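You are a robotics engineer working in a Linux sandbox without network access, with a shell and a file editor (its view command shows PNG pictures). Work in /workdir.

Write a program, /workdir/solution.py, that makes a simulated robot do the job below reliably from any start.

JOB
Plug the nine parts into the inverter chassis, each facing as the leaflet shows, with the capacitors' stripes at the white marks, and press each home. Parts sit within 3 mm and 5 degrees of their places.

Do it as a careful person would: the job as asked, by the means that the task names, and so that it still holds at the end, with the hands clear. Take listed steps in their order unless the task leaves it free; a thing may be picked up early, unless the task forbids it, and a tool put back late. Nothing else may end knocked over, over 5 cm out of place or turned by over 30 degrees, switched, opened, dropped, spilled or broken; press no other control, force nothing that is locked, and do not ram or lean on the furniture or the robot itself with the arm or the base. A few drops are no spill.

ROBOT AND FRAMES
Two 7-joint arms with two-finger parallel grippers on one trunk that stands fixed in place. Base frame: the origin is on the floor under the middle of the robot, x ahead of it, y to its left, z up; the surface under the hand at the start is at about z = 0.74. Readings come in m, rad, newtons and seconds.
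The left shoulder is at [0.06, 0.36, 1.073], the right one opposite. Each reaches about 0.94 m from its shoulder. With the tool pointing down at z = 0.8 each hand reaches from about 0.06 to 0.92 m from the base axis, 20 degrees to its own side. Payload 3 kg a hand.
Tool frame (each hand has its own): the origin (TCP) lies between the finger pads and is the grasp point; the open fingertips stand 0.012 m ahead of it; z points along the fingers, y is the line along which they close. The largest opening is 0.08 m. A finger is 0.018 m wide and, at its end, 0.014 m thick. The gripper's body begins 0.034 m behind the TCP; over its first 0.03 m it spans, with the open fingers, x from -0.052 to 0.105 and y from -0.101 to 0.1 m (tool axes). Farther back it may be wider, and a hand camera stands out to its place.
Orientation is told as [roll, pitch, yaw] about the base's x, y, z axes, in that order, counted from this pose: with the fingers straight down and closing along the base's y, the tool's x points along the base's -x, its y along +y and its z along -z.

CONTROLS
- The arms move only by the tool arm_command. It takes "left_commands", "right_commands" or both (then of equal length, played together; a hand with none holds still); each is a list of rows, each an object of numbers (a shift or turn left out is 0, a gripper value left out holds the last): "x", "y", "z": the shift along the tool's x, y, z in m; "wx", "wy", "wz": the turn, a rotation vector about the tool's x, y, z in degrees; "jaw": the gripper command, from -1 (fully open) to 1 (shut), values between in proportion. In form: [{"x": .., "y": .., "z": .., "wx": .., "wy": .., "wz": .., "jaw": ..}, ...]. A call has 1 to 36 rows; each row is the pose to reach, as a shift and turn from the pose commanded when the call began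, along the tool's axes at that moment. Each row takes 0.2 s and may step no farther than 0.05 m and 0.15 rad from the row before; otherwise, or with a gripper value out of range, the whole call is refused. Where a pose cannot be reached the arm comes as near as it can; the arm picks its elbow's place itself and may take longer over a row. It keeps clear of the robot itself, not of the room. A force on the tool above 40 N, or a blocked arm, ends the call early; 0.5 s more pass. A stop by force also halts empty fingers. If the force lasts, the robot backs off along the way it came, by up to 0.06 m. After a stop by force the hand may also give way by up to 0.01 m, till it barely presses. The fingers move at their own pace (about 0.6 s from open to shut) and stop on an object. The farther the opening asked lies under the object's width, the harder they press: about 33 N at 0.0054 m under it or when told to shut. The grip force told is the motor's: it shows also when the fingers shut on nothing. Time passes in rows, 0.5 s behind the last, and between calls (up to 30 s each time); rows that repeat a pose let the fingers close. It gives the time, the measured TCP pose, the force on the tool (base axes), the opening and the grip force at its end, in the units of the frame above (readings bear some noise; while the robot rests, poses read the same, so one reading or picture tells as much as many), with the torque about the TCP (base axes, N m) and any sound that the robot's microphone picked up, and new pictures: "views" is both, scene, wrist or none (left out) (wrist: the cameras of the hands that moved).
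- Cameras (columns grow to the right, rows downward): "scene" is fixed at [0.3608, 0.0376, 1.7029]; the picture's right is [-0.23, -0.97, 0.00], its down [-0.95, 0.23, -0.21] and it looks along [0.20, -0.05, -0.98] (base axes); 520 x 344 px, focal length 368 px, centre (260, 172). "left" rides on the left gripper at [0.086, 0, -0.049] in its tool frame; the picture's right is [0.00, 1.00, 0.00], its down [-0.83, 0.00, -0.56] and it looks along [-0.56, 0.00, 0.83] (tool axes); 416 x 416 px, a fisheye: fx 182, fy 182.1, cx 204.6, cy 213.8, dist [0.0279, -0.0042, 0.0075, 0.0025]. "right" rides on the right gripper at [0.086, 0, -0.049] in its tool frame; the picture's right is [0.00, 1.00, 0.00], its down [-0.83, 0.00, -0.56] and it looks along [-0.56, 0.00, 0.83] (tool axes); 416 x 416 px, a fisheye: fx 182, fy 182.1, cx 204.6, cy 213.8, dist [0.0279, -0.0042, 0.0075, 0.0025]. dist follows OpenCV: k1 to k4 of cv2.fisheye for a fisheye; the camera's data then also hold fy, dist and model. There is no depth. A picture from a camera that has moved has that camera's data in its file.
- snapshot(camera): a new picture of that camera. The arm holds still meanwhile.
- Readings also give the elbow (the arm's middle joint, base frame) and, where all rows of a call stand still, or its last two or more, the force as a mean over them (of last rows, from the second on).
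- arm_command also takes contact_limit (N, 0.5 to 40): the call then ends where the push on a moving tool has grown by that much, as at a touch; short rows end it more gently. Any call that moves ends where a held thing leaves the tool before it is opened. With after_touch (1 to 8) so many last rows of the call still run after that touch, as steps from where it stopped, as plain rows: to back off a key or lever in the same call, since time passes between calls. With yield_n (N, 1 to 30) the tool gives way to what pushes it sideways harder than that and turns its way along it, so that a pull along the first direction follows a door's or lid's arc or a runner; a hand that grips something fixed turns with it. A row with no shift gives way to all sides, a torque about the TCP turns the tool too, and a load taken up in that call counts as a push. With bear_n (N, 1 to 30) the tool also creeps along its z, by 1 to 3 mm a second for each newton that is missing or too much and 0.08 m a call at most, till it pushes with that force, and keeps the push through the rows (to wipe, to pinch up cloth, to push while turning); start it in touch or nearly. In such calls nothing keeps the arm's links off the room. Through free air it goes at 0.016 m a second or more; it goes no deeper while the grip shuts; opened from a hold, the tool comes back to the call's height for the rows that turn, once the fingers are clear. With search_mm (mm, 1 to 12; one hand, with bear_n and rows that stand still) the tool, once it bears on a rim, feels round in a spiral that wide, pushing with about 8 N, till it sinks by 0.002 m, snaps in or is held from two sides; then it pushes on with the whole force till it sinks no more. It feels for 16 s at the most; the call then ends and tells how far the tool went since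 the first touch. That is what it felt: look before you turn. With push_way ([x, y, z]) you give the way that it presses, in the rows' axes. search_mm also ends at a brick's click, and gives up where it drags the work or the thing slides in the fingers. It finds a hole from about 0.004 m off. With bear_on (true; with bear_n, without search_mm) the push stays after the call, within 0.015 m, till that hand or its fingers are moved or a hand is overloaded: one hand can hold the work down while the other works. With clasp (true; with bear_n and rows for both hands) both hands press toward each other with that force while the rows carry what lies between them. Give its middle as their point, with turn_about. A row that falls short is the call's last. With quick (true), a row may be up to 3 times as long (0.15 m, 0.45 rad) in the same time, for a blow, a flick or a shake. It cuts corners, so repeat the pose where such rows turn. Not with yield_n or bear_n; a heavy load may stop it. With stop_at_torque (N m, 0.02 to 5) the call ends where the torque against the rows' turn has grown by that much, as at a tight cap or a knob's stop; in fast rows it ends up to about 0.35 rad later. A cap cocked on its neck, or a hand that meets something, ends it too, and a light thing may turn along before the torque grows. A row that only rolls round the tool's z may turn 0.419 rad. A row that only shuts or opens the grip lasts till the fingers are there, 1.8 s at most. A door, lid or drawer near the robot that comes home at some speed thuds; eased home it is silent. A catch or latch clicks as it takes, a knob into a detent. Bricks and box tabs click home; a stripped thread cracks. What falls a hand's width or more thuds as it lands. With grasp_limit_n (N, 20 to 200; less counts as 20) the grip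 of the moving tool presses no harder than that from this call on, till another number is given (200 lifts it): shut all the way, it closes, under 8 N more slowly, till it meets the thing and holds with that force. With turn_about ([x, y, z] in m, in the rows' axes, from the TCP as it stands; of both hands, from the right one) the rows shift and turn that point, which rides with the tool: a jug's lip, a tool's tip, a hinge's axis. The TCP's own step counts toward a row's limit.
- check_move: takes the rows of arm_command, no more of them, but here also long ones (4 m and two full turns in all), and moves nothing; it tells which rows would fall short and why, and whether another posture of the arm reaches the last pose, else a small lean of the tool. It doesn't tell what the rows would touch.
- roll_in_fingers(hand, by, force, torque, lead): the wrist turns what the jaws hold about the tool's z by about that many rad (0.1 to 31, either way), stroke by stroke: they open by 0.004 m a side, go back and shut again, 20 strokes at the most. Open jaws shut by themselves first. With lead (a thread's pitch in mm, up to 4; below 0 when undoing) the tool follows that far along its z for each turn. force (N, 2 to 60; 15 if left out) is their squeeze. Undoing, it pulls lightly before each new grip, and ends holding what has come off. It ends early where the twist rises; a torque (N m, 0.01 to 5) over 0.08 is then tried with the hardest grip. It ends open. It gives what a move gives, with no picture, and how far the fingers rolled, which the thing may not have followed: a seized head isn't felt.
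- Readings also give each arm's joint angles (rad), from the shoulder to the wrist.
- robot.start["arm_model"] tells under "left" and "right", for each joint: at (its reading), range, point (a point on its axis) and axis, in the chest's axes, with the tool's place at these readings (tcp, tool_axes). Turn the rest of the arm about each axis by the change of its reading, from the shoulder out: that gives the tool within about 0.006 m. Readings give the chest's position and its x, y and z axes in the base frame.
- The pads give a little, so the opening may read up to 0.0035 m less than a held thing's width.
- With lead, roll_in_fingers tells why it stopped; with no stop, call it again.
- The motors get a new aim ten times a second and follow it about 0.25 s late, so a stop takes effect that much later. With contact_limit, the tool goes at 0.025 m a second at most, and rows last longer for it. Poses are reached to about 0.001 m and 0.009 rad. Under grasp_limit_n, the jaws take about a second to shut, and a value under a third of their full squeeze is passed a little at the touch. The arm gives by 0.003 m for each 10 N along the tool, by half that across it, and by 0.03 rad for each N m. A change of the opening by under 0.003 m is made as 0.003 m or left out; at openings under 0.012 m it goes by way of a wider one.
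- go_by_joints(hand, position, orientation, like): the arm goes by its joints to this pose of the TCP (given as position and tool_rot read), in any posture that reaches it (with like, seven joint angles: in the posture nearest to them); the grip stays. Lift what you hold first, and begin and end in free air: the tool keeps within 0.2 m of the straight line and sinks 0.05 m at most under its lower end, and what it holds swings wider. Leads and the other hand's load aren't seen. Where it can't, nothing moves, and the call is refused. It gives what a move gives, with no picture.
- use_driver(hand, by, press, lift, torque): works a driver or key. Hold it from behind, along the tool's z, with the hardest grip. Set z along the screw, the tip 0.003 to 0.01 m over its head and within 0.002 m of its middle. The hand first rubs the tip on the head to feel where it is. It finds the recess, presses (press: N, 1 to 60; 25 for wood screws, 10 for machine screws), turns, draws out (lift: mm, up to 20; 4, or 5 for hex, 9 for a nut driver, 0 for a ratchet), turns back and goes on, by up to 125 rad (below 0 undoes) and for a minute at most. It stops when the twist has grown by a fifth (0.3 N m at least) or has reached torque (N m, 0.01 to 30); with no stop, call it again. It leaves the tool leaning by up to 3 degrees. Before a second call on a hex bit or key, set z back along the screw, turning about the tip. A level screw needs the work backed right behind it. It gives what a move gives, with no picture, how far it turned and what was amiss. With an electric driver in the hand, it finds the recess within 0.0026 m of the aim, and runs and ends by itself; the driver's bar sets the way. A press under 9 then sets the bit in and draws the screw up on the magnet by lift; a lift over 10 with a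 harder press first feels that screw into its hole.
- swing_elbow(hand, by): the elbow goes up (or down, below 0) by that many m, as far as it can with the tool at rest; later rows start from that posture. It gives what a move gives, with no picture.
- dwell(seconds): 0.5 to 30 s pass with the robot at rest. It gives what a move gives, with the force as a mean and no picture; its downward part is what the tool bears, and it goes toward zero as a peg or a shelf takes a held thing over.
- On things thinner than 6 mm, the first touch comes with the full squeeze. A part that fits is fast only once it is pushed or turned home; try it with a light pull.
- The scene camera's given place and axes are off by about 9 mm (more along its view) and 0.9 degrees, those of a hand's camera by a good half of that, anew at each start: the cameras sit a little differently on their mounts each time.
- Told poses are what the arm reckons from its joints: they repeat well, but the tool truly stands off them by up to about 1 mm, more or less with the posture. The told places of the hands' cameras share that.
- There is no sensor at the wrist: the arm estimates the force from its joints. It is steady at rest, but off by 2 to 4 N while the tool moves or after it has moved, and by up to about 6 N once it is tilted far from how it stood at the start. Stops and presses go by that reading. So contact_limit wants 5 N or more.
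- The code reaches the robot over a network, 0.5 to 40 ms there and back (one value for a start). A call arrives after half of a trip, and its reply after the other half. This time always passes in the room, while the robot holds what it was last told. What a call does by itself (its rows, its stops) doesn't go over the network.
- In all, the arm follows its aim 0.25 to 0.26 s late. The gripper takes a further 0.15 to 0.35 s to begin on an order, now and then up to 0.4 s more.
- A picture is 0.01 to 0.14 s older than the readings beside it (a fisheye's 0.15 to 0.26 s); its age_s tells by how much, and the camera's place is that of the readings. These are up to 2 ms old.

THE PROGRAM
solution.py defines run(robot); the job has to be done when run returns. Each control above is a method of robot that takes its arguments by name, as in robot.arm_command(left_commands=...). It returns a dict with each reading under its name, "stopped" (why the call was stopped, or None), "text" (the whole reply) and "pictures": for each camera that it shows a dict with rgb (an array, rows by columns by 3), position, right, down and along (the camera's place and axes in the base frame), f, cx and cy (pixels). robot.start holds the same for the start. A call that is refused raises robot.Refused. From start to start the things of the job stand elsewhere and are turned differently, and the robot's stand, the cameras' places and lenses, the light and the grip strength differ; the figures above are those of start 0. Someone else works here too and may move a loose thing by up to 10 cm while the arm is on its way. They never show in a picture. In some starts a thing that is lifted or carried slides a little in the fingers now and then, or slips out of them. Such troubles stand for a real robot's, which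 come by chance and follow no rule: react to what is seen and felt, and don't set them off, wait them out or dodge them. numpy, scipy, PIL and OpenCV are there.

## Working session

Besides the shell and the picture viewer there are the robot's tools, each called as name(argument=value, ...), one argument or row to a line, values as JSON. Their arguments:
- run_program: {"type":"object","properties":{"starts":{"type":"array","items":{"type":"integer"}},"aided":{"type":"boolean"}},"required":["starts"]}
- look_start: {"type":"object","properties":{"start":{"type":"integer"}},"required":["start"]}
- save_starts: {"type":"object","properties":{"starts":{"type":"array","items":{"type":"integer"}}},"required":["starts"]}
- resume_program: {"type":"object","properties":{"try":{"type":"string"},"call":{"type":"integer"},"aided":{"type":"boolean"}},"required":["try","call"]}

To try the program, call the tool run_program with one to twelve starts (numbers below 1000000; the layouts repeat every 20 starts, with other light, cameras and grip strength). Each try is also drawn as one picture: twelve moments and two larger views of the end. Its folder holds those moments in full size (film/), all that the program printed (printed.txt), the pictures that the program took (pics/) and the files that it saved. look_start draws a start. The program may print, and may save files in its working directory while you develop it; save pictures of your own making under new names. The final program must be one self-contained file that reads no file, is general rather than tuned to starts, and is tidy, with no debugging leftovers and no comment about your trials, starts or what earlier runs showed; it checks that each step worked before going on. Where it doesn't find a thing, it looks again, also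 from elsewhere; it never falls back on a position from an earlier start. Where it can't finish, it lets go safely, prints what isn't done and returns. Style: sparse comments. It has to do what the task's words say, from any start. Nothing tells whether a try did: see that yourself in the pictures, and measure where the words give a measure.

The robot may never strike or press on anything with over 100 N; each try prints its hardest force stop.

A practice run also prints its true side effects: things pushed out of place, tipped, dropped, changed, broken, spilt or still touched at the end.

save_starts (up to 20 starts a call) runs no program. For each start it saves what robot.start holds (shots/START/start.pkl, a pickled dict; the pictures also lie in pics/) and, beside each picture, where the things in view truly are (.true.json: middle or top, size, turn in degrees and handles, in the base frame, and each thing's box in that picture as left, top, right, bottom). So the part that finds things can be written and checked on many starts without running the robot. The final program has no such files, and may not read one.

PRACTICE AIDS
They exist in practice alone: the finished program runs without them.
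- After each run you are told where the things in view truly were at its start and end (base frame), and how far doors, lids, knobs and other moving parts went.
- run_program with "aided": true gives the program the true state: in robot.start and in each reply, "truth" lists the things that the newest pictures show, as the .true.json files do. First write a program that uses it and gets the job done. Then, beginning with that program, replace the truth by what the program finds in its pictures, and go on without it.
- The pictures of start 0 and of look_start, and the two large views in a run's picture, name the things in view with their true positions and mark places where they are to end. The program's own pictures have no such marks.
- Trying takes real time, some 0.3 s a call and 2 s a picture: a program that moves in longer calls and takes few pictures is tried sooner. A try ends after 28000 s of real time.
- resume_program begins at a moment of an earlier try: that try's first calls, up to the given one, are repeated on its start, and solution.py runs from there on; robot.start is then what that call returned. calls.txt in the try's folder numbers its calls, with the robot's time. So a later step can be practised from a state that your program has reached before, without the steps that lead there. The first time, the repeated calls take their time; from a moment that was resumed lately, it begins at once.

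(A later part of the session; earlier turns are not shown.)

View /workdir/v/a.png

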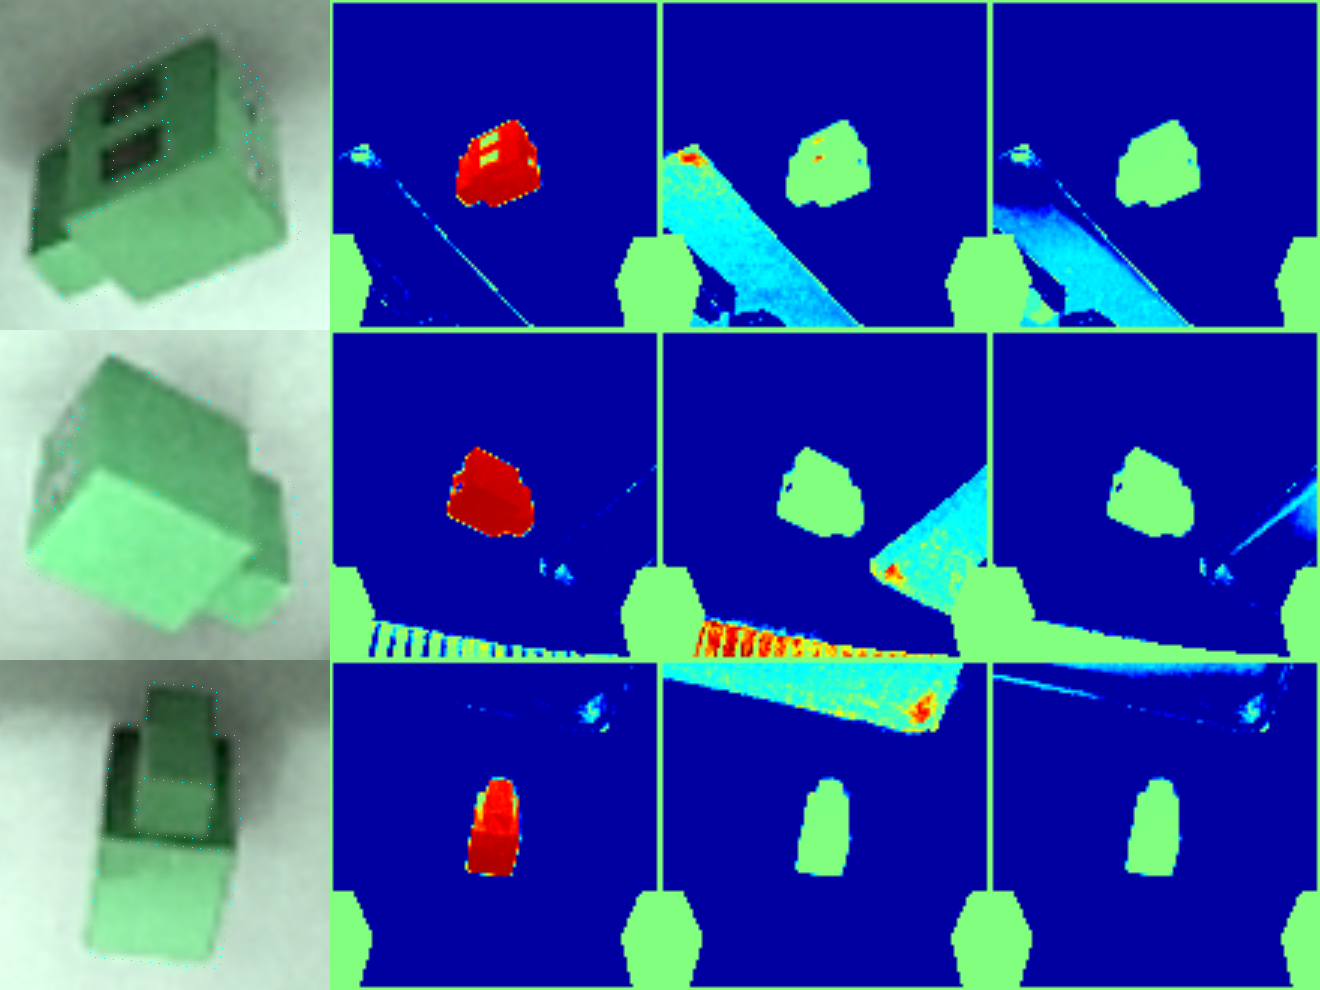

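```bash
cd /workdir && cat build.sh && wc -l src/*.py && cat src/a_geom.py src/b_models.py
```

```text
#!/bin/bash
# build.sh dev|final
cd /workdir
if [ "$1" = dev ]; then cat src/[a-z]_*.py > solution.py
else cat src/[a-y]_*.py | grep -v '# DEV$' > solution.py; fi
python3 -m py_compile solution.py && wc -l solution.py
  193 src/a_geom.py
  129 src/b_models.py
  280 src/c_vision.py
  223 src/d_scene.py
  144 src/e_arm.py
  142 src/f_plan.py
  268 src/g_job.py
   51 src/z_dev.py
 1430 total
"""Plugs the nine parts into the inverter chassis, in the leaflet's order."""
import functools
import itertools

import cv2
import numpy as np
from scipy import ndimage
from scipy.spatial import ConvexHull
from scipy.spatial.transform import Rotation

MM = 0.001
UP = np.array([0.0, 0.0, 1.0])


# ---------------------------------------------------------------- geometry

def turn(vector):
    return Rotation.from_rotvec(vector).as_matrix()


def turn_vector(matrix):
    return Rotation.from_matrix(matrix).as_rotvec()


def about(axis, degrees):
    return turn(np.radians(degrees) * np.eye(3)["xyz".index(axis)])


def unit(v):
    return v / (np.linalg.norm(v, axis=-1, keepdims=True) + 1e-12)


def aligning(a, b):
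    """The shortest turn that takes direction a to direction b."""
    axis = np.cross(a, b)
    if np.linalg.norm(axis) < 1e-6:
        axis = np.cross(a, np.eye(3)[np.argmin(abs(a))])
    return turn(unit(axis) * np.arccos(np.clip(a @ b, -1, 1)))


class Pose:
    def __init__(self, p=(0, 0, 0), R=None):
        self.p = np.array(p, float)
        self.R = np.eye(3) if R is None else np.array(R, float)

    def __matmul__(self, other):
        return Pose(self(other.p), self.R @ other.R)

    def __call__(self, points):
        return np.asarray(points) @ self.R.T + self.p

    def local(self, points):
        return (np.asarray(points) - self.p) @ self.R

    def inverse(self):
        return Pose(-self.p @ self.R, self.R.T)

    def shifted(self, by):
        return Pose(self.p + by, self.R)

    def nudged(self, twist):
        return self @ Pose(twist[:3], turn(twist[3:]))

    def twist_to(self, other):
        return np.r_[self.local(other.p), turn_vector(self.R.T @ other.R)]

    @property
    def yaw(self):
        return np.degrees(np.arctan2(self.R[1, 0], self.R[0, 0]))

    @property
    def tilt(self):
        return np.degrees(np.arccos(np.clip(self.R[2, 2], -1, 1)))


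def flat(x, y, z, yaw=0.0):
    return Pose((x, y, z), about("z", yaw))


class Prism:
    """A convex outline (mm, anticlockwise) drawn out along an axis."""

    def __init__(self, outline, low, high, colour, axis="z"):
        outline = np.array(outline, float)
        n = len(outline)
        order = {"z": [0, 1, 2], "x": [2, 0, 1], "y": [1, 2, 0]}[axis]
        side = unit(np.roll(outline, -1, 0) - outline)
        corners = np.r_[np.c_[outline, np.full(n, low)], np.c_[outline, np.full(n, high)]]
        normals = np.r_[np.c_[side[:, 1], -side[:, 0], np.zeros(n)], [-UP, UP]]
        self.corners, self.normals, self.colour = corners[:, order] * MM, normals[:, order], colour
        self.offsets = (self.corners @ self.normals.T).max(0)
        self.centre = self.corners.mean(0)
        self.radius = np.linalg.norm(self.corners - self.centre, axis=1).max()
        i = np.arange(n)
        j = (i + 1) % n
        self.edges = np.r_[np.c_[i, j, i, np.full(n, n)], np.c_[i + n, j + n, i, np.full(n, n + 1)],
                           np.c_[j, j + n, i, j]]

    def distance(self, points):
        return (points @ self.normals.T - self.offsets).max(-1)

    def skin(self, step):
        """Points on the faces, with the normal and the area that each stands for."""
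        points, normals, areas = [], [], []
        for normal, offset in zip(self.normals, self.offsets):
            face = self.corners[abs(self.corners @ normal - offset) < 1e-7]
            u = unit(face[1] - face[0])
            axes = np.array([u, np.cross(normal, u)])
            low, span = (face @ axes.T).min(0), np.ptp(face @ axes.T, axis=0)
            count = np.maximum(1, np.round(span / step)).astype(int)
            cells = (np.indices(count).reshape(2, -1).T + 0.5) / count * span + low
            cells = cells @ axes + normal * offset
            cells = cells[self.distance(cells) < 1e-7]
            points.append(cells)
            normals.append(np.tile(normal, (len(cells), 1)))
            areas.append(np.full(len(cells), np.prod(span / count)))
        return np.concatenate(points), np.concatenate(normals), np.concatenate(areas)


def box(x0, x1, y0, y1, z0, z1, colour):
    return [Prism([(x0, y0), (x1, y0), (x1, y1), (x0, y1)], z0, z1, colour)]


def block(x, y, length, width, z0, z1, colour):
    return box(x - length / 2, x + length / 2, y - width / 2, y + width / 2, z0, z1, colour)


def circle(x, y, radius, sides):
    a = (np.arange(sides) + 0.5) * 2 * np.pi / sides
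    return np.c_[x + radius * np.cos(a), y + radius * np.sin(a)]


def disc(x, y, radius, low, high, colour, axis="z", sides=24):
    return [Prism(circle(x, y, radius, sides), low, high, colour, axis)]


def walls(outer, inner, z0, z1, colour):
    return [Prism([inner[i - 1], outer[i - 1], outer[i], inner[i]], z0, z1, colour) for i in range(len(outer))]


def frame(x, y, outer, inner, z0, z1, colour):
    signs = np.array([(-1, -1), (1, -1), (1, 1), (-1, 1)]) / 2
    return walls((x, y) + signs * outer, (x, y) + signs * inner, z0, z1, colour)


class Shape:
    def __init__(self, prisms):
        self.prisms = prisms
        self.corners = np.concatenate([p.corners for p in prisms])
        self.centres = np.array([p.centre for p in prisms])
        self.radii = np.array([p.radius for p in prisms])
        self.centre = (self.corners.min(0) + self.corners.max(0)) / 2
        self.radius = np.linalg.norm(self.corners - self.centre, axis=1).max()
        self.ends = np.concatenate([p.corners[p.edges[:, :2]] for p in prisms])
        self.sides = np.concatenate([p.normals[p.edges[:, 2:]] for p in prisms])
        self.skins = {}

    def distance(self, points):
        return np.min([p.distance(points) for p in self.prisms], axis=0)

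    def skin(self, step):
        """Outer surface as points, normals, areas and colours."""
        if step not in self.skins:
            parts = [p.skin(step) + (p.colour,) for p in self.prisms]
            points, normals, areas = (np.concatenate([s[k] for s in parts]) for k in range(3))
            colours = np.concatenate([np.full(len(s[0]), s[3]) for s in parts])
            bare = self.distance(points + normals * 2e-5) > 0
            self.skins[step] = points[bare], normals[bare], areas[bare], colours[bare]
        return self.skins[step]


def cast(bodies, origin, rays):
    """First hits of rays on (shape, pose) bodies: depth, body, colour and normal."""
    count = len(rays)
    depth, which = np.full(count, 9.0), np.full(count, -1)
    colour, normal = np.zeros(count, int), np.zeros((count, 3))
    for k, (shape, pose) in enumerate(bodies):
        o, d = pose.local(origin), rays @ pose.R
        to = shape.centres - o
        along = to @ d.T
        reach = ((to ** 2).sum(1) - shape.radii ** 2)[:, None]
        near = (reach < 0) | ((along > 0) & (along ** 2 > reach))
        for i in np.flatnonzero(near.any(1)):
            prism, some = shape.prisms[i], np.flatnonzero(near[i])
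            slope = d[some] @ prism.normals.T + 1e-15
            t = (prism.offsets - prism.normals @ o) / slope
            entries = np.where(slope < 0, t, -9.0)
            enter = entries.max(1)
            hit = (enter > 0) & (enter < np.where(slope > 0, t, 9.0).min(1)) & (enter < depth[some])
            some = some[hit]
            depth[some], which[some], colour[some] = enter[hit], k, prism.colour
            normal[some] = prism.normals[entries[hit].argmax(1)] @ pose.R.T
    return depth, which, colour, normal


# ---------------------------------------------------------------- the things and the hand (sizes in mm)

HAND, TABLE, TRAY, PINK, BOARD, BLACK, WHITE, METAL, COPPER, GREEN, ORANGE, YELLOW, BLUE, RED = range(14)
# Each colour in full light, then the range of its saturation and of its brightness in shade and glare.
PALETTE, SATURATIONS, LIGHTS = np.split(np.array([
    (150, 150, 145, 0.02, 0.10, 50, 230), (150, 178, 160, 0.10, 0.145, 55, 205), (62, 62, 62, -0.02, 0.02, 26, 105),
    (210, 155, 155, 0.20, 0.35, 42, 220), (30, 90, 50, 0.12, 0.85, 32, 170), (55, 55, 53, 0.00, 0.08, 8, 90),
    (225, 222, 208, 0.02, 0.12, 85, 290), (170, 168, 158, -0.04, 0.12, 70, 290), (190, 130, 70, 0.30, 0.85, 15, 170),
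    (75, 165, 95, 0.38, 0.90, 28, 170), (195, 102, 36, 0.70, 1.35, 30, 180), (205, 163, 24, 0.70, 1.10, 45, 180),
    (40, 60, 110, 0.20, 0.75, 25, 130), (120, 22, 18, 0.70, 1.55, 20, 90)]), [3, 5], axis=1)
TABLE_TOP = 0.74
BOARD_TOP = TABLE_TOP + 40.7 * MM


def clips(x, y, outer, inner, gap, z0, z1, colour):
    prisms = []
    for k in (-1, 1):
        prisms += block(x + k * (outer[0] + inner[0]) / 4, y, (outer[0] - inner[0]) / 2, outer[1], z0, z1, colour)
        for j in (-1, 1):
            prisms += block(x + k * (inner[0] + gap) / 4, y + j * (outer[1] + inner[1]) / 4,
                            (inner[0] - gap) / 2, (outer[1] - inner[1]) / 2, z0, z1, colour)
    return prisms


def capacitor_socket(x, y):
    return (walls(circle(x, y, 21.3, 24), circle(x, y, 18.1, 24), 0, 15, BLACK)
            + frame(x, y, (21, 31), (3.2, 14), 0, 6, BLACK) + box(x - 5.1, x + 5.1, y - 21.7, y - 18.8, 2, 15.3, WHITE))


def tray(nests):
    return Shape(block(0, 0, 179, 199, 0, 5, TRAY) + frame(0, 0, (180, 200), (175.6, 195.6), 0, 11, TRAY) + nests)


CHASSIS = Shape(
    block(0, 0, 230, 150, -1.6, 0, BOARD) + block(0, 0, 226, 146, -40.7, -1.6, METAL)
    + frame(34, 48, (30, 22), (20.6, 12.6), 0, 8, BLACK) + frame(-8, -50, (38.7, 13.7), (32.5, 7), 0, 8, BLACK)
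    + frame(8, -2, (42.7, 11), (36.5, 4.8), 0, 8, BLACK) + frame(74, -2, (42.7, 11), (36.5, 4.8), 0, 8, BLACK)
    + frame(88, 48, (35.4, 15), (29.4, 8.6), 0, 9, ORANGE) + frame(-88, -52, (25.2, 14.8), (19.2, 8.6), 0, 9, GREEN)
    + capacitor_socket(-82, 46) + capacitor_socket(-24, 46)
    + block(-72, -6, 56, 19.6, 0, 4.6, BLACK) + clips(-72, -6, (56, 19.6), (51.6, 15.2), 30, 4.6, 15, COPPER)
    + sum((block(56 + 14 * k, -50, 10, 15, 0, 4, BLACK) for k in range(4)), []))
MODULE_TRAY = tray(
    frame(-40, 60, (37.5, 29), (22, 14), 5, 14.7, PINK) + frame(40, 60, (45.6, 25), (30, 10), 5, 14.7, PINK)
    + frame(-40, 0, (53, 21.5), (37, 6), 5, 14.7, PINK) + frame(40, 0, (53, 21.5), (37, 6), 5, 14.7, PINK)
    + frame(0, -60, (49.3, 24), (33.3, 8.3), 5, 14.7, PINK))
CAPACITOR_TRAY = tray(
    frame(-38, 50, (19.3, 29.3), (3.5, 15), 5, 12, PINK) + frame(38, 50, (19.3, 29.3), (3.5, 15), 5, 12, PINK)
    + frame(-42, -45, (35.7, 25.9), (19.4, 8.8), 5, 15, PINK)
    + block(30, -46, 58.5, 22.5, 5, 13.2, PINK) + clips(30, -46, (58.5, 22.5), (54, 15), 31.2, 13.2, 18, PINK))
BENCH = Shape(block(0, 0, 4000, 4000, -10, 0, TABLE)), flat(0.5, 0, TABLE_TOP)


class Kind:
    """A sort of part. A pinch is a pair of faces: azimuth, x, y, width, length, lower and upper edge."""

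    def __init__(self, prisms, colour, pinches):
        self.shape, self.colour, self.pinches = Shape(prisms), colour, pinches
        points, _, areas, _ = self.shape.skin(3 * MM)
        middle = np.average(points, axis=0, weights=areas)
        planes = ConvexHull(self.shape.corners).equations
        normals, heights = planes[:, :3], -planes[:, :3] @ middle - planes[:, 3]
        self.rests, self.steady = [], []
        for down in normals[np.argsort(normals[:, 2])]:
            if any(-rest[2] @ down > 0.995 for rest in self.rests):
                continue
            rest = aligning(-down, UP)
            plumbs = np.r_[[-UP], np.c_[circle(0, 0, 0.1, 8), -np.ones(8)]] @ rest
            holds = normals[(plumbs @ normals.T / heights).argmax(1)] @ down > 0.999
            if holds[0] or down[2] < -0.999:
                self.rests.append(rest)
            if holds.all():
                self.steady.append(rest)


def terminal_block(poles, length, plug, colour):
    prisms = block(0, 0, length, 16, 8, 28, colour) + block(0, 0, plug, 8.2, 0, 8, colour)
    for x in (np.arange(poles) - (poles - 1) / 2) * 10.2:
        prisms += disc(x, 0, 3, 28, 28.1, METAL, sides=10) + box(x - 3, x + 3, -8.1, -8, 14.3, 21.5, BLACK)
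    return Kind(prisms, colour, [(90, 0, 0, 16, length, 8, 28), (0, 0, 0, length, 16, 8, 28)])


FUSE = Kind(disc(0, 0, 6.7, -13.5, 13.5, WHITE, "x", 16) + disc(0, 0, 7, 13.5, 25.5, METAL, "x", 16)
            + disc(0, 0, 7, -25.5, -13.5, METAL, "x", 16), WHITE, [(90, 0, 0, 13.2, 26, -4.5, 0.5)])
GREEN_BLOCK = terminal_block(2, 22, 18.8, GREEN)
ORANGE_BLOCK = terminal_block(3, 32.5, 29, ORANGE)
MODULE = Kind(block(0, 0, 56, 32, 12, 13.5, BLUE) + block(0, 0, 32, 6.7, 0, 7, BLACK)
              + block(0, 0, 40, 13.5, 7, 12, BLACK) + box(-16, 8, -11, 11, 13.5, 24.6, METAL)
              + box(18, 26, -7, 7, 13.5, 20, WHITE), BLUE,
              [(90, -4, 0, 21.8, 24, 14, 24.6), (0, 0, 0, 56, 32, 9, 15), (90, 0, 0, 32, 56, 9, 15)])
CARD = Kind(box(-22, 22, 3.3, 4.9, 13, 47, RED) + block(0, 0, 36, 4.4, 0, 8, BLACK)
            + box(-22, 22, -4.5, 4.9, 8, 13, BLACK) + box(-19, 2.5, -6, 3.3, 30.5, 44.5, BLACK)
            + box(7, 17.3, -0.7, 3.3, 34.5, 42, WHITE) + box(-4, 8.5, 1.3, 3.3, 18.5, 22.5, BLACK), RED,
            [(90, -8.25, -0.55, 10.9, 21.5, 30.5, 44.5), (0, 0, 4.1, 44, 6, 13, 47)])
RELAY = Kind(block(0, 0, 28.5, 21.6, 7, 41, YELLOW) + block(-9, 0, 2, 12, 0, 7, YELLOW)
             + block(9, 0, 2, 12, 0, 7, YELLOW), YELLOW, [(90, 0, 0, 21.6, 28.5, 8, 41), (0, 0, 0, 28.5, 21.6, 8, 41)])
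CAPACITOR = Kind(disc(0, 0, 17.2, 5, 50, BLUE) + disc(0, 0, 12, 50, 50.1, METAL)
                 + block(0, -5, 2.5, 2.5, 0, 5, METAL) + block(0, 5, 2.5, 2.5, 0, 5, METAL)
                 + box(-7.1, 7.1, -17.7, -15, 12, 48, WHITE) + box(-5.5, 5.5, -16, -13, 50, 50.2, WHITE), BLUE,
                 [(azimuth, 0, 0, 34.6, 8, 5, 50) for azimuth in range(0, 180, 15)])

# In the leaflet's order: name, kind, tray, place in the tray, place on the chassis.
LEAFLET = [
    ("fuse", FUSE, CAPACITOR_TRAY, (30, -46, 20), (-72, -6, 11.3)),
    ("green terminal block", GREEN_BLOCK, CAPACITOR_TRAY, (-42, -45, 7), (-88, -52, 0)),
    ("orange terminal block", ORANGE_BLOCK, MODULE_TRAY, (40, 60, 7), (88, 48, 0)),
    ("control module", MODULE, MODULE_TRAY, (0, -60, 7), (-8, -50, 0)),
    ("first driver card", CARD, MODULE_TRAY, (-40, 0, 7), (8, -2, 0)),
    ("second driver card", CARD, MODULE_TRAY, (40, 0, 7), (74, -2, 0)),
    ("relay", RELAY, MODULE_TRAY, (-40, 60, 7), (34, 48, 0)),
    ("first capacitor", CAPACITOR, CAPACITOR_TRAY, (38, 50, 7), (-82, 46, 0)),
    ("second capacitor", CAPACITOR, CAPACITOR_TRAY, (-38, 50, 7), (-24, 46, 0))]


def fingers(opening, extra=0.0):
    prisms = []
    for k in (1, -1):
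        for half, outline in ((9, [(0, -6), (13.5, -6), (13.5, 12), (0, 12)]),
                              (10.5, [(9, -36), (26, -36), (26, -27), (13.5, -6), (4, -6)])):
            outline = np.array(outline, float)
            outline += np.sign(outline - outline.mean(0)) * extra + (opening / MM / 2, 0)
            prisms.append(Prism((outline * (k, 1))[::k], -half - extra, half + extra, HAND, "x"))
    return prisms


PALM = block(0, 0, 60, 210, -100, -32, HAND)
HOUSING = Shape([Prism([(-100, -52), (-44, -52), (-34, -30), (-34, 30), (-44, 94), (-64, 105), (-100, 105)],
                       -101, 101, HAND, "y")] + disc(0, 0, 62, -270, -100, HAND, sides=8))
```

```bash
cd /workdir && cat src/c_vision.py src/d_scene.py
```

```text
# ---------------------------------------------------------------- pictures

class View:
    """One picture, with the camera's told pose and a correction of it."""

    def __init__(self, picture, mount, hand):
        u, _, vt = np.linalg.svd(np.c_[picture["right"], picture["down"], picture["along"]])
        self.told, self.mount, self.own = Pose(picture["position"], u @ vt), mount, np.zeros(6)
        self.focal = np.array([picture["f"], picture["fy"]])
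        self.middle = np.array([picture["cx"], picture["cy"]], float)
        self.bend = np.array(picture["dist"], float)
        self.rgb = np.array(picture["rgb"], np.float32)
        self.hand = hand

    @property
    def pose(self):
        return self.told.nudged(self.mount + self.own)

    def stretch(self, angle):
        square = angle * angle
        k1, k2, k3, k4 = self.bend.tolist()
        return 1 + square * (k1 + square * (k2 + square * (k3 + square * k4)))

    def image_of(self, q):
        r = np.hypot(q[..., 0], q[..., 1]) + 1e-12
        angle = np.minimum(np.arctan2(r, q[..., 2]), 1.5)
        return self.middle + self.focal * q[..., :2] * (angle * self.stretch(angle) / r)[..., None]

    def project(self, points):
        return self.image_of(self.pose.local(points))

    def rays(self, pixels):
        m = (pixels - self.middle) / self.focal
        r = angle = np.linalg.norm(m, axis=-1) + 1e-12
        for _ in range(6):
            angle = r / self.stretch(np.minimum(angle, 1.3))
        return np.c_[m * (np.sin(angle) / r)[:, None], np.cos(angle)] @ self.pose.R.T

    def covers(self, pixels):
        size = np.array(self.rgb.shape[1::-1])
        return np.linalg.norm(pixels - size / 2, axis=-1) < size[0] / 2 - 8

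    def read(self, pixels, how=cv2.INTER_LINEAR):
        listed = pixels.reshape(-1, 2).astype(np.float32)
        rows = np.resize(listed, (len(listed) // 1024 + 1, 1024, 2))
        values = cv2.remap(self.rgb, rows, None, how, borderMode=cv2.BORDER_REPLICATE)
        return values.reshape(-1, 3)[:len(listed)].reshape(pixels.shape[:-1] + (3,))

    def balance(self, bodies):
        """Scales the colours so that the bare table has its palette colour."""
        pixels = np.mgrid[:self.rgb.shape[1]:7, :self.rgb.shape[0]:7].reshape(2, -1).T.astype(float)
        rays = self.rays(pixels)
        depth, _, colour, _ = cast(bodies + [self.hand], self.pose.p, rays)
        x, y, _ = (self.pose.p + rays * depth[:, None]).T
        samples = self.read(pixels[(colour == TABLE) & self.covers(pixels) & (x > 0.25) & (x < 0.78) & (abs(y) < 0.7)])
        if len(samples) > 20:
            tints = unit(samples)
            misfit = np.linalg.norm(tints - np.median(tints, axis=0), axis=1)
            self.rgb *= PALETTE[TABLE] / np.median(samples[misfit <= np.median(misfit)], axis=0)
        return self


# ---------------------------------------------------------------- searching by colour

HUES = np.array([[0.707, -0.707, 0.0], [0.408, 0.408, -0.816]]).T


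def colour_fit(rgb):
    """Log likelihood of each palette colour, in sun or shade."""
    def beyond(value, low, high):
        return value - np.clip(value, low, high)

    light = np.maximum(rgb.mean(-1, keepdims=True), 0) + 6
    chroma, hues = np.linalg.norm(PALETTE @ HUES, axis=1), unit(PALETTE @ HUES + 1e-6)
    along, across = rgb @ HUES @ hues.T / light, rgb @ HUES @ (hues[:, ::-1] * (1, -1)).T / light
    grain = 0.012 + 0.04 * SATURATIONS[:, 1] + 1.3 / light
    misfit = ((beyond(along, *SATURATIONS.T) / grain) ** 2 + (across / grain) ** 2
              + (beyond(np.log(light), *np.log(LIGHTS.T)) / 0.2) ** 2
              + (beyond(along * light, -99, 1.2 * chroma + 12) / 8) ** 2)
    volume = (np.ptp(SATURATIONS, axis=1) + 2.5 * grain) * 2.5 * grain * (np.ptp(np.log(LIGHTS), axis=1) + 0.5)
    return np.log(np.exp(-0.5 * misfit) / volume + 0.25)


class Evidence:
    """How much better each colour explains the pixels round a place than the known bodies do."""

    def __init__(self, view, bodies, centre, radius, most=110):
        self.view, self.camera = view, view.pose
        half = min(1.3 * view.focal[0] * radius / np.linalg.norm(centre - self.camera.p), 208)
        self.size = min(most, int(2 * half) + 2)
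        self.step = 2 * half / self.size
        self.corner = np.clip(view.project(centre), half, 416 - half) - half
        pixels = self.corner + np.indices((self.size, self.size)).transpose(1, 2, 0) * self.step
        self.rays = view.rays(pixels.reshape(-1, 2))
        self.depth, _, colour, _ = cast(bodies + [view.hand], self.camera.p, self.rays)
        fits = colour_fit(view.read(pixels))
        classes = colour.reshape(self.size, -1, 1) == np.arange(len(PALETTE))
        nearby = ndimage.maximum_filter(classes, (3, 3, 1))
        gain = np.clip(fits - np.where(nearby, fits, -9).max(2, keepdims=True), -3, 3)
        blind = nearby[..., HAND] | ~view.covers(pixels)
        blind[[0, -1]] = blind[:, [0, -1]] = True
        gain[blind] = 0
        self.gain, self.blind = gain.reshape(-1, len(PALETTE)), blind.ravel()

    def cells(self, q):
        cell = np.clip((self.view.image_of(q) - self.corner) / self.step + 0.5, 0, self.size - 1).astype(int)
        return cell[..., 0] * self.size + cell[..., 1]

    def score(self, skin, places, turns):
        """Summed gain of a coloured skin at each of many poses."""
        points, normals, areas, colours = skin
        places, turns = np.float32(self.camera.local(places)), np.float32(turns.transpose(0, 2, 1) @ self.camera.R)
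        q = np.float32(points) @ turns + places[:, None]
        distance = np.sqrt(np.einsum("npk,npk->np", q, q))
        shown = np.maximum(-np.einsum("npk,npk->np", np.float32(normals) @ turns, q), 0) / distance ** 3
        cells = self.cells(q)
        shown *= self.depth[cells] > distance - 2 * MM
        return (shown * self.gain[cells, colours]) @ areas * self.view.focal[0] ** 2

    def gains(self, shape, pose):
        """The gain of each pixel that a body at this pose would fill."""
        depth, _, colour, _ = cast([(shape, pose)], self.camera.p, self.rays)
        filled = (depth < 9) & (depth < self.depth + MM) & ~self.blind
        return self.gain[filled, colour[filled]] * self.step ** 2


def climb(evidence, skin, poses, spread, axes=np.eye(3), keep=5, rounds=8):
    """The best few unlike poses among those given, improved by random steps along the axes, with their scores."""
    middle = skin[0].mean(0)
    skin = (skin[0] - middle,) + skin[1:]

    def judge(places, turns):
        some = 200000 // len(skin[0])
        return np.concatenate([sum(e.score(skin, places[k:k + some], turns[k:k + some]) for e in evidence)
                               for k in range(0, len(places), some)])

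    places, turns = poses[0] + poses[1] @ middle, poses[1]
    scores, found = judge(places, turns), []
    dice = np.random.default_rng(0)
    while len(found) < keep and scores.max() > -np.inf:
        place, facing = places[scores.argmax()], turns[scores.argmax()]
        scores[((turns * facing).sum((1, 2)) > 2.6) & (np.linalg.norm(places - place, axis=1) < 0.05)] = -np.inf
        for k in range(rounds):
            steps = dice.normal(size=(48, 6)) * spread * 0.75 ** k * (dice.random((48, 6)) < 0.7)
            steps[0] = 0
            tried = place + steps[:, :3] @ axes.T, turn(steps[:, 3:] @ axes.T) @ facing
            merits = judge(*tried)
            place, facing = (t[merits.argmax()] for t in tried)
        found.append((merits.max(), Pose(place - facing @ middle, facing)))
    return sorted(found, key=lambda f: -f[0])


# ---------------------------------------------------------------- fitting models to edges

def shaded(colour, normal):
    return PALETTE[colour] * (0.55 + 0.45 * np.clip(normal[:, 2:], -0.4, 1))


class Edges:
    """Points on the edges of a body that a view should show, and where it does show them."""

    def __init__(self, view, shape, pose, others, spacing):
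        camera = view.pose
        facing = np.einsum("esk,ek->es", shape.sides, pose.local(camera.p) - shape.ends[:, 0]) > 0
        sharp = (shape.sides[:, 0] * shape.sides[:, 1]).sum(1) < 0.75
        used = np.flatnonzero((facing[:, 0] != facing[:, 1]) | (facing.all(1) & sharp))
        ends = view.project(pose(shape.ends[used]))
        count = (np.linalg.norm(ends[:, 1] - ends[:, 0], axis=1) / spacing + 0.5).astype(int)
        edge = np.repeat(used, count)
        share = (np.arange(len(edge)) - np.repeat(np.cumsum(count) - count, count) + 0.5) / np.repeat(count, count)
        run = shape.ends[edge, 1] - shape.ends[edge, 0]
        points = shape.ends[edge, 0] + run * share[:, None]
        world = pose(points)
        pixels = view.project(world)
        along = unit(view.project(pose(points + run * 1e-3)) - pixels)
        across = along[:, ::-1] * (1, -1)
        distance = np.linalg.norm(world - camera.p, axis=1)

        bodies = [(shape, pose)] + others + [view.hand]
        steps = np.array([-0.15, 0.15, -1.6, 1.6])[:, None, None]
        hits = cast(bodies, camera.p, view.rays((pixels + steps * across).reshape(-1, 2)))
        depth, which, colour = (h.reshape(4, -1) for h in hits[:3])
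        tone = shaded(hits[2], hits[3]).reshape(4, -1, 3)
        keep = view.covers(pixels) & (depth[:2] > distance - 0.8 * MM).all(0) & (which[:2] == 0).any(0)
        keep &= (colour != HAND).all(0) & (which >= 0).all(0)
        contrast = tone[1] - tone[0]
        keep &= np.linalg.norm(contrast, axis=1) > 18
        crowded = (abs(tone[2:] - tone[:2]).max((0, 2)) > 25)
        self.trust = np.where(colour[0] == colour[1], 0.4, 1.0)[keep] * np.where(crowded, 0.25, 1.0)[keep]
        self.view, self.points, self.contrast = view, points[keep], contrast[keep]
        self.edge, self.share = edge[keep], share[keep]  # DEV
        self.along, self.across = along[keep], across[keep]
        self.lighter = np.sign(self.contrast.sum(1))

    def search(self, pose, reach):
        view = self.view
        pixels = view.project(pose(self.points))
        steps = np.arange(-reach - 1, reach + 1.01, 0.5)
        line = pixels[:, None] + steps[:, None] * self.across[:, None]
        profile = sum(view.read(line + k * self.along[:, None], how=cv2.INTER_CUBIC) for k in (-1, 0, 1)) / 3
        change = profile[:, 2:] - profile[:, :-2]
        slope = np.einsum("ntc,nc->nt", change, unit(self.contrast))
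        before, here, after = slope[:, :-2], slope[:, 1:-1], slope[:, 2:]
        likeness = here / (np.linalg.norm(change[:, 1:-1], axis=2) + 2)
        merit = np.sqrt(np.maximum(here, 0)) * likeness ** 2 * np.exp(-0.5 * (steps[2:-2] / reach) ** 2)
        merit *= (here >= before) & (here > after)
        best = np.arange(len(merit)), merit.argmax(1)
        bulge = np.minimum(before[best] - 2 * here[best] + after[best], -1e-6)
        offset = steps[2:-2][best[1]] + np.clip(0.25 * (before[best] - after[best]) / bulge, -0.3, 0.3)
        self.found = pixels + offset[:, None] * self.across
        usual = 3 + 0.08 * np.linalg.norm(self.contrast, axis=1)
        self.strength = np.clip(here[best] / usual, 0, 1) ** 2 * (merit[best] > 0)

    def misses(self, pose):
        return ((self.view.project(pose(self.points)) - self.found) * self.across).sum(1)

    def slopes(self, pose):
        """Change of the misses with a twist of the body and with one of the camera."""
        camera = self.view.pose
        q = camera.local(pose(self.points))
        base = self.view.image_of(q)
        g = np.stack([((self.view.image_of(q + e * 1e-6) - base) * self.across).sum(1) for e in np.eye(3)], 1) * 1e6
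        h = g @ camera.R.T @ pose.R
        return np.c_[h, np.cross(self.points, h)], -np.c_[g, np.cross(q, g)]

    def weights(self, misses, scale):
        return self.trust * self.strength / (1 + (misses / scale) ** 2) ** 2


def spreads(shift, degrees):
    return np.r_[np.broadcast_to(shift, 3) * MM, np.radians(np.broadcast_to(degrees, 3))] + 1e-7


def fit(shape, start, views, others, spread, reaches=(3, 2, 1.5), axes=None, calibrate=False):
    """The pose near start whose edges lie on those in the views, and the share of edges that are seen there.

    The spread tells how far the pose may be off, along the body's axes or the given ones. To calibrate,
    the views' common mount and their own poses are corrected as well.
    """
    frame_turn = np.kron(np.eye(2), np.eye(3) if axes is None else axes.T @ start.R)
    belief = np.r_[spread, 0.5]
    if calibrate:
        belief = np.r_[belief, spreads(5, 0.6), np.tile(spreads(0.4, 0.06), len(views))]
    stiffness = np.diag(belief ** -2)
    stiffness[:6, :6] = frame_turn.T @ stiffness[:6, :6] @ frame_turn
    spacing = 2.0 if shape.radius < 0.06 else 4.0
    pose, bloom, support = start, 0.0, 0.0
    for reach in reaches:
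        edges = [Edges(view, shape, pose, others, spacing) for view in views]
        seen = [(k, e) for k, e in enumerate(edges) if len(e.points) > 2]
        if not seen:
            return start, 0.0
        for _, e in seen:
            e.search(pose, reach)
        for scale in (0.7, 0.5):
            state = np.r_[start.twist_to(pose), bloom]
            if calibrate:
                state = np.r_[state, views[0].mount, np.concatenate([view.own for view in views])]
            normal, pull = stiffness.copy(), -stiffness @ state
            for k, e in seen:
                misses = e.misses(pose) + bloom * e.lighter
                slopes = np.zeros((len(misses), len(state)))
                slopes[:, :6], camera = e.slopes(pose)
                slopes[:, 6] = e.lighter
                if calibrate:
                    slopes[:, 7:13] = slopes[:, 13 + 6 * k:19 + 6 * k] = camera
                weights = e.weights(misses, reach * scale) / 0.7 ** 2
                normal += slopes.T @ (slopes * weights[:, None])
                pull -= slopes.T @ (weights * misses)
            step = np.linalg.solve(normal, pull)
            pose, bloom = pose.nudged(step[:6]), bloom + step[6]
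            if calibrate:
                views[0].mount += step[7:13]
                for view, own in zip(views, step[13:].reshape(-1, 6)):
                    view.own += own
        support = (sum(e.weights(e.misses(pose) + bloom * e.lighter, 1.5).sum() for _, e in seen)
                   / sum(e.trust.sum() for _, e in seen))
    return pose, support


# ---------------------------------------------------------------- what stands where

AREA_CORNER, AREA_SIZE, CELL = np.array([0.14, -0.8]), np.array([0.96, 1.7]), 4 * MM
GRID = AREA_CORNER + (np.indices((AREA_SIZE / CELL).round().astype(int)).transpose(1, 2, 0) + 0.5) * CELL


def outline_points(prisms, step):
    ends = Shape(prisms).ends
    return np.concatenate([np.linspace(a, b, int(np.linalg.norm(b - a) / step) + 2) for a, b in ends])


SPARE = 5 * MM
FINGER_POINTS = np.unique(np.r_[outline_points(fingers(2 * SPARE)[:2], 3 * MM),
                                outline_points(block(0, 5, 18, 10, 11.9, 12, HAND), 3 * MM)].round(4), axis=0)
HOUSING_POINTS = np.r_[outline_points(HOUSING.prisms, 12 * MM), HOUSING.skin(14 * MM)[0]]
HOUSING_POINTS = HOUSING_POINTS[(HOUSING_POINTS[:, 2] > -0.07) | (np.arange(len(HOUSING_POINTS)) % 4 == 0)]


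class Relief:
    """The height of everything on the table, by the millimetre."""

    def __init__(self, bodies, clutter):
        self.exact = cv2.resize(clutter + np.float32(TABLE_TOP), None, fx=CELL / MM, fy=CELL / MM)
        known = np.zeros_like(self.exact)
        for corners in sorted((pose(p.corners) for shape, pose in bodies for p in shape.prisms),
                              key=lambda c: c[:, 2].max()):
            cv2.fillConvexPoly(known, cv2.convexHull(np.int32(self.cells(corners)[:, ::-1])), corners[:, 2].max())
        self.exact = np.maximum(self.exact, known)
        self.near, self.wide = (cv2.dilate(self.exact, np.ones((n, n), np.uint8)) for n in (5, 15))

    def cells(self, points):
        return np.clip((points[..., :2] - AREA_CORNER) / MM, 0, np.array(self.exact.shape) - 1).astype(int)

    def gaps(self, heights, points):
        cells = self.cells(points)
        return (points[..., 2] - heights[cells[..., 0], cells[..., 1]]).min(-1)

    def clearance(self, places, turns, widths):
        """How far the hand, open round a thing of some width, stays above everything, at each of many poses."""
        found = []
        for k in range(0, len(places), 400):
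            p, across = places[k:k + 400, None], turns[k:k + 400].transpose(0, 2, 1)
            finger = FINGER_POINTS + widths[k:k + 400, None, None] * (0, 0.5, 0)
            found.append(np.min([self.gaps(self.near, p + finger @ across),
                                 self.gaps(self.near, p + finger * (1, -1, 1) @ across),
                                 self.gaps(self.wide, p + HOUSING_POINTS @ across) - MM], axis=0))
        return np.concatenate(found + [[]])


class Thing:
    """Something whose seat is its pose on a base: a tray, the chassis, a hand or nothing."""

    def __init__(self, name, shape, colour):
        self.name, self.shape, self.colour = name, shape, colour
        self.base = self.seat = None

    @property
    def known(self):
        return self.seat is not None and (not isinstance(self.base, Thing) or self.base.known)

    @property
    def pose(self):
        return self.seat if self.base is None else self.base.pose @ self.seat

    @property
    def centre(self):
        return self.pose(self.shape.centre)

    def put(self, pose, base=None):
        self.base, self.seat = base, pose if base is None else base.pose.inverse() @ pose


class Part(Thing):
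    def __init__(self, name, kind, holder, nest, socket):
        super().__init__(name, kind.shape, kind.colour)
        self.kind, self.holder = kind, holder
        self.nest, self.socket = Pose(np.array(nest) * MM), Pose(np.array(socket) * MM)
        self.base, self.seat = holder, self.nest
        self.width = 0.0

    def put(self, pose, base=None):
        if self.kind is FUSE and not isinstance(base, Arm) and abs(pose.R[2, 0]) < 0.9:
            across = unit(np.cross(UP, pose.R[:, 0]))
            pose = Pose(pose.p, np.c_[pose.R[:, 0], across, np.cross(pose.R[:, 0], across)])
        super().put(pose, base)


def spun(centres, turns, offsets, yaws, middle):
    """Poses with their middle at each centre and offset, in each attitude and at each yaw."""
    shifts = np.array([(x, y, 0) for x in offsets for y in offsets]) * MM
    spots = (np.reshape(centres, (-1, 1, 3)) + shifts).reshape(-1, 3)
    turns = (turn(np.radians(yaws)[:, None] * UP)[:, None] @ np.array(turns)).reshape(-1, 3, 3)
    return (spots[:, None] - turns @ middle).reshape(-1, 3), np.tile(turns, (len(spots), 1, 1))


class Scene:
    def __init__(self):
        self.chassis = Thing("chassis", CHASSIS, BOARD)
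        trays = {CAPACITOR_TRAY: Thing("capacitor tray", CAPACITOR_TRAY, TRAY),
                 MODULE_TRAY: Thing("module tray", MODULE_TRAY, TRAY)}
        self.trays = list(trays.values())
        self.parts = [Part(name, kind, trays[shape], nest, socket) for name, kind, shape, nest, socket in LEAFLET]
        self.clutter = np.zeros(GRID.shape[:2], np.float32)

    def things(self, without=()):
        return [t for t in [self.chassis] + self.trays + self.parts if t.known and t not in without]

    def bodies(self, *without):
        return [(t.shape, t.pose) for t in self.things(without)] + [BENCH]

    def relief(self, *without):
        return Relief(self.bodies(*without)[:-1], self.clutter)

    def load(self, base):
        return [part for part in self.parts if part.base is base]

    def map_clutter(self, views):
        """Takes each large patch that no view shows as table for an obstacle, rising from its edge."""
        bodies, spots = self.bodies(), np.c_[GRID.reshape(-1, 2), np.full(GRID.size // 2, TABLE_TOP)]
        bare = Relief(bodies[:-1], 0 * self.clutter).wide[2::4, 2::4].ravel() > TABLE_TOP + MM
        for view in views:
            pixels = view.project(spots)
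            fits = colour_fit(view.read(pixels))
            bare |= (view.covers(pixels) & (np.linalg.norm(spots - view.pose.p, axis=1) < 0.6)
                     & (fits[:, TABLE] > fits[:, [HAND, WHITE, METAL]].max(1) + 2))
        covered = ~ndimage.binary_opening(bare.reshape(self.clutter.shape), np.ones((5, 5)))
        covered = ndimage.binary_opening(covered, np.ones((17, 17)))
        inside = ndimage.distance_transform_edt(covered) * CELL
        self.clutter = np.float32(np.clip(1.5 * inside - 0.03, 0.02, 0.28) * covered)

    def seeds(self, views, colours, heights, blur, count):
        """Places at these heights where the views show these colours and nothing known explains them."""
        bodies, spots = self.bodies(), np.dstack([GRID, heights + 0 * self.clutter])
        total = np.zeros(self.clutter.shape)
        for view in views:
            e = Evidence(view, bodies, view.pose(UP * 0.1), 1.0, 170)
            q = e.camera.local(spots)
            cells, distance = e.cells(q), np.linalg.norm(q, axis=2)
            total += np.maximum(e.gain[:, colours].max(1), -1)[cells] * (e.depth[cells] > distance) / distance
        total = ndimage.gaussian_filter(total * (self.clutter < 0.05), blur / CELL)
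        peaks = (total == ndimage.maximum_filter(total, int(4 * blur / CELL) + 3)) & (total > 0)
        return spots[peaks][np.argsort(-total[peaks])[:count]]

    def base_seeds(self, base, views):
        if base is self.chassis:
            return self.seeds(views, [BOARD], BOARD_TOP + 6 * MM, 0.04, 1) - 6 * MM * UP
        return self.seeds(views, [TRAY, PINK], TABLE_TOP + 6 * MM, 0.04, 1) - 6 * MM * UP

    def match_base(self, base, views, centre):
        """The best score and pose for the chassis or a tray, flat on the table near the centre."""
        bodies = self.bodies(base, *self.load(base))
        evidence = [Evidence(view, bodies, centre, 0.17, 150) for view in views]
        skins = [base.shape.skin(9 * MM)]
        for part in self.load(base):
            points, normals, areas, colours = part.shape.skin(12 * MM)
            skins.append((part.seat(points), normals @ part.seat.R.T, areas, colours))
        skin = [np.concatenate(column) for column in zip(*skins)]
        skin = tuple(column[skin[1][:, 2] > 0.5] for column in skin)
        poses = spun(centre, [np.eye(3)], range(-24, 25, 12), np.arange(0, 360, 9), np.zeros(3))
        return climb(evidence, skin, poses, spreads((8, 8, 0), (0, 0, 4)), keep=6, rounds=10)[0]

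    def track_base(self, base, views, reaches=(3, 2, 1.5)):
        """Corrects the pose of the chassis or a tray; false if it isn't where it was."""
        spread = spreads((3, 3, 0.7), (0.15, 0.15, 2))
        start = flat(*base.pose.p[:2], BOARD_TOP if base is self.chassis else TABLE_TOP, base.pose.yaw)
        pose, support = fit(base.shape, start, views, self.bodies(base), spread, reaches)
        note("track", base.name, support, start.twist_to(pose))  # DEV
        if support > 0.4:
            base.put(pose)
        return support > 0.4

    def presence(self, part, pose, views):
        """From -1 to 1: how well the colours in the views bear out a part at this pose."""
        bodies = self.bodies(part)
        evidence = [Evidence(view, bodies, pose(part.shape.centre), part.shape.radius, 60) for view in views]
        gains = np.concatenate([e.gains(part.shape, pose) for e in evidence])
        return gains.sum() / (abs(gains).sum() + 30)

    def match_part(self, part, views, centre):
        """The best score and pose for a part near the centre, however it lies."""
        bodies, shape = self.bodies(part), part.shape
        views = sorted(views, key=lambda view: np.linalg.norm(view.pose.p - centre))[:3]
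        evidence = [Evidence(view, bodies, centre, shape.radius + 0.025, 90) for view in views]
        places, turns = spun(centre, part.kind.rests, (-9, -3, 3, 9), np.arange(0, 360, 20), shape.centre)
        relief = Relief(bodies[:-1], 0 * self.clutter)
        points = shape.skin(8 * MM)[0]
        places[:, 2] -= relief.gaps(relief.exact, places[:, None] + points @ turns.transpose(0, 2, 1))
        seats = [base.pose @ seat @ flat(0, 0, 0, yaw) for yaw in (0, 180)
                 for base, seat in ((part.holder, part.nest), (self.chassis, part.socket)) if base.known]
        poses = np.r_[places, [seat.p for seat in seats]], np.r_[turns, [seat.R for seat in seats]]
        found = []
        for _, pose in climb(evidence, shape.skin(5 * MM), poses, spreads(3, 9), keep=20, rounds=9)[:8]:
            pose, support = fit(shape, pose, views, bodies, spreads(3, 10), (5, 4, 3, 2, 1.5))
            found.append((sum(e.gains(shape, pose).sum() for e in evidence) * (0.5 + support), pose))
        note("match", part.name, [(round(s), round(p.yaw), round(p.tilt)) for s, p in found])  # DEV
        return max(found, key=lambda f: f[0])

    def track_part(self, part, views, spread, axes=None):
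        """Corrects the pose of a part; false if it isn't where it was."""
        pose, support = fit(part.shape, part.pose, views, self.bodies(part), spread, (4, 3, 2, 1.5), axes)
        presence = self.presence(part, pose, views)
        note("track", part.name, support, presence, part.pose.twist_to(pose))  # DEV
        if support > 0.3 and presence > 0.3:
            part.put(pose, part.base)
        return support > 0.3 and presence > 0.3

    def track_held(self, part, view):
        """Finds where a part sits in the fingers now; it can have slid and turned between the pads."""
        tool, bodies, shape = part.base.pose, self.bodies(part), part.shape
        evidence = Evidence(view, bodies, part.centre, shape.radius + 0.015, 130)
        slides = [tool @ Pose(np.array([x, 0, z]) * MM, about("y", angle)) @ part.seat
                  for x in range(-8, 9, 4) for z in range(-4, 17, 4) for angle in range(-40, 41, 10)]
        starts = np.array([pose.p for pose in slides]), np.array([pose.R for pose in slides])
        climbed = climb([evidence], shape.skin(4 * MM), starts, spreads((2, 0, 2), (0, 5, 0)), tool.R, keep=2)
        found = []
        for start, shift, degrees in [(part.pose, 1.2, 1.5)] + [(pose, 3, 6) for _, pose in climbed]:
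            spread = spreads((shift, 0.5, shift), (0.4, degrees, 0.4))
            pose, support = fit(shape, start, [view], bodies, spread, (4, 3, 2, 1.5), tool.R)
            found.append((support + 0.08 * (not found), evidence.gains(shape, pose).sum(), pose))
        note("held", part.name, *[f"{s:.2f} {g:.0f} " + fmt(tool.twist_to(p @ part.seat.inverse())) for s, g, p in found])  # DEV
        part.put(max(found, key=lambda f: f[0])[2], part.base)
```

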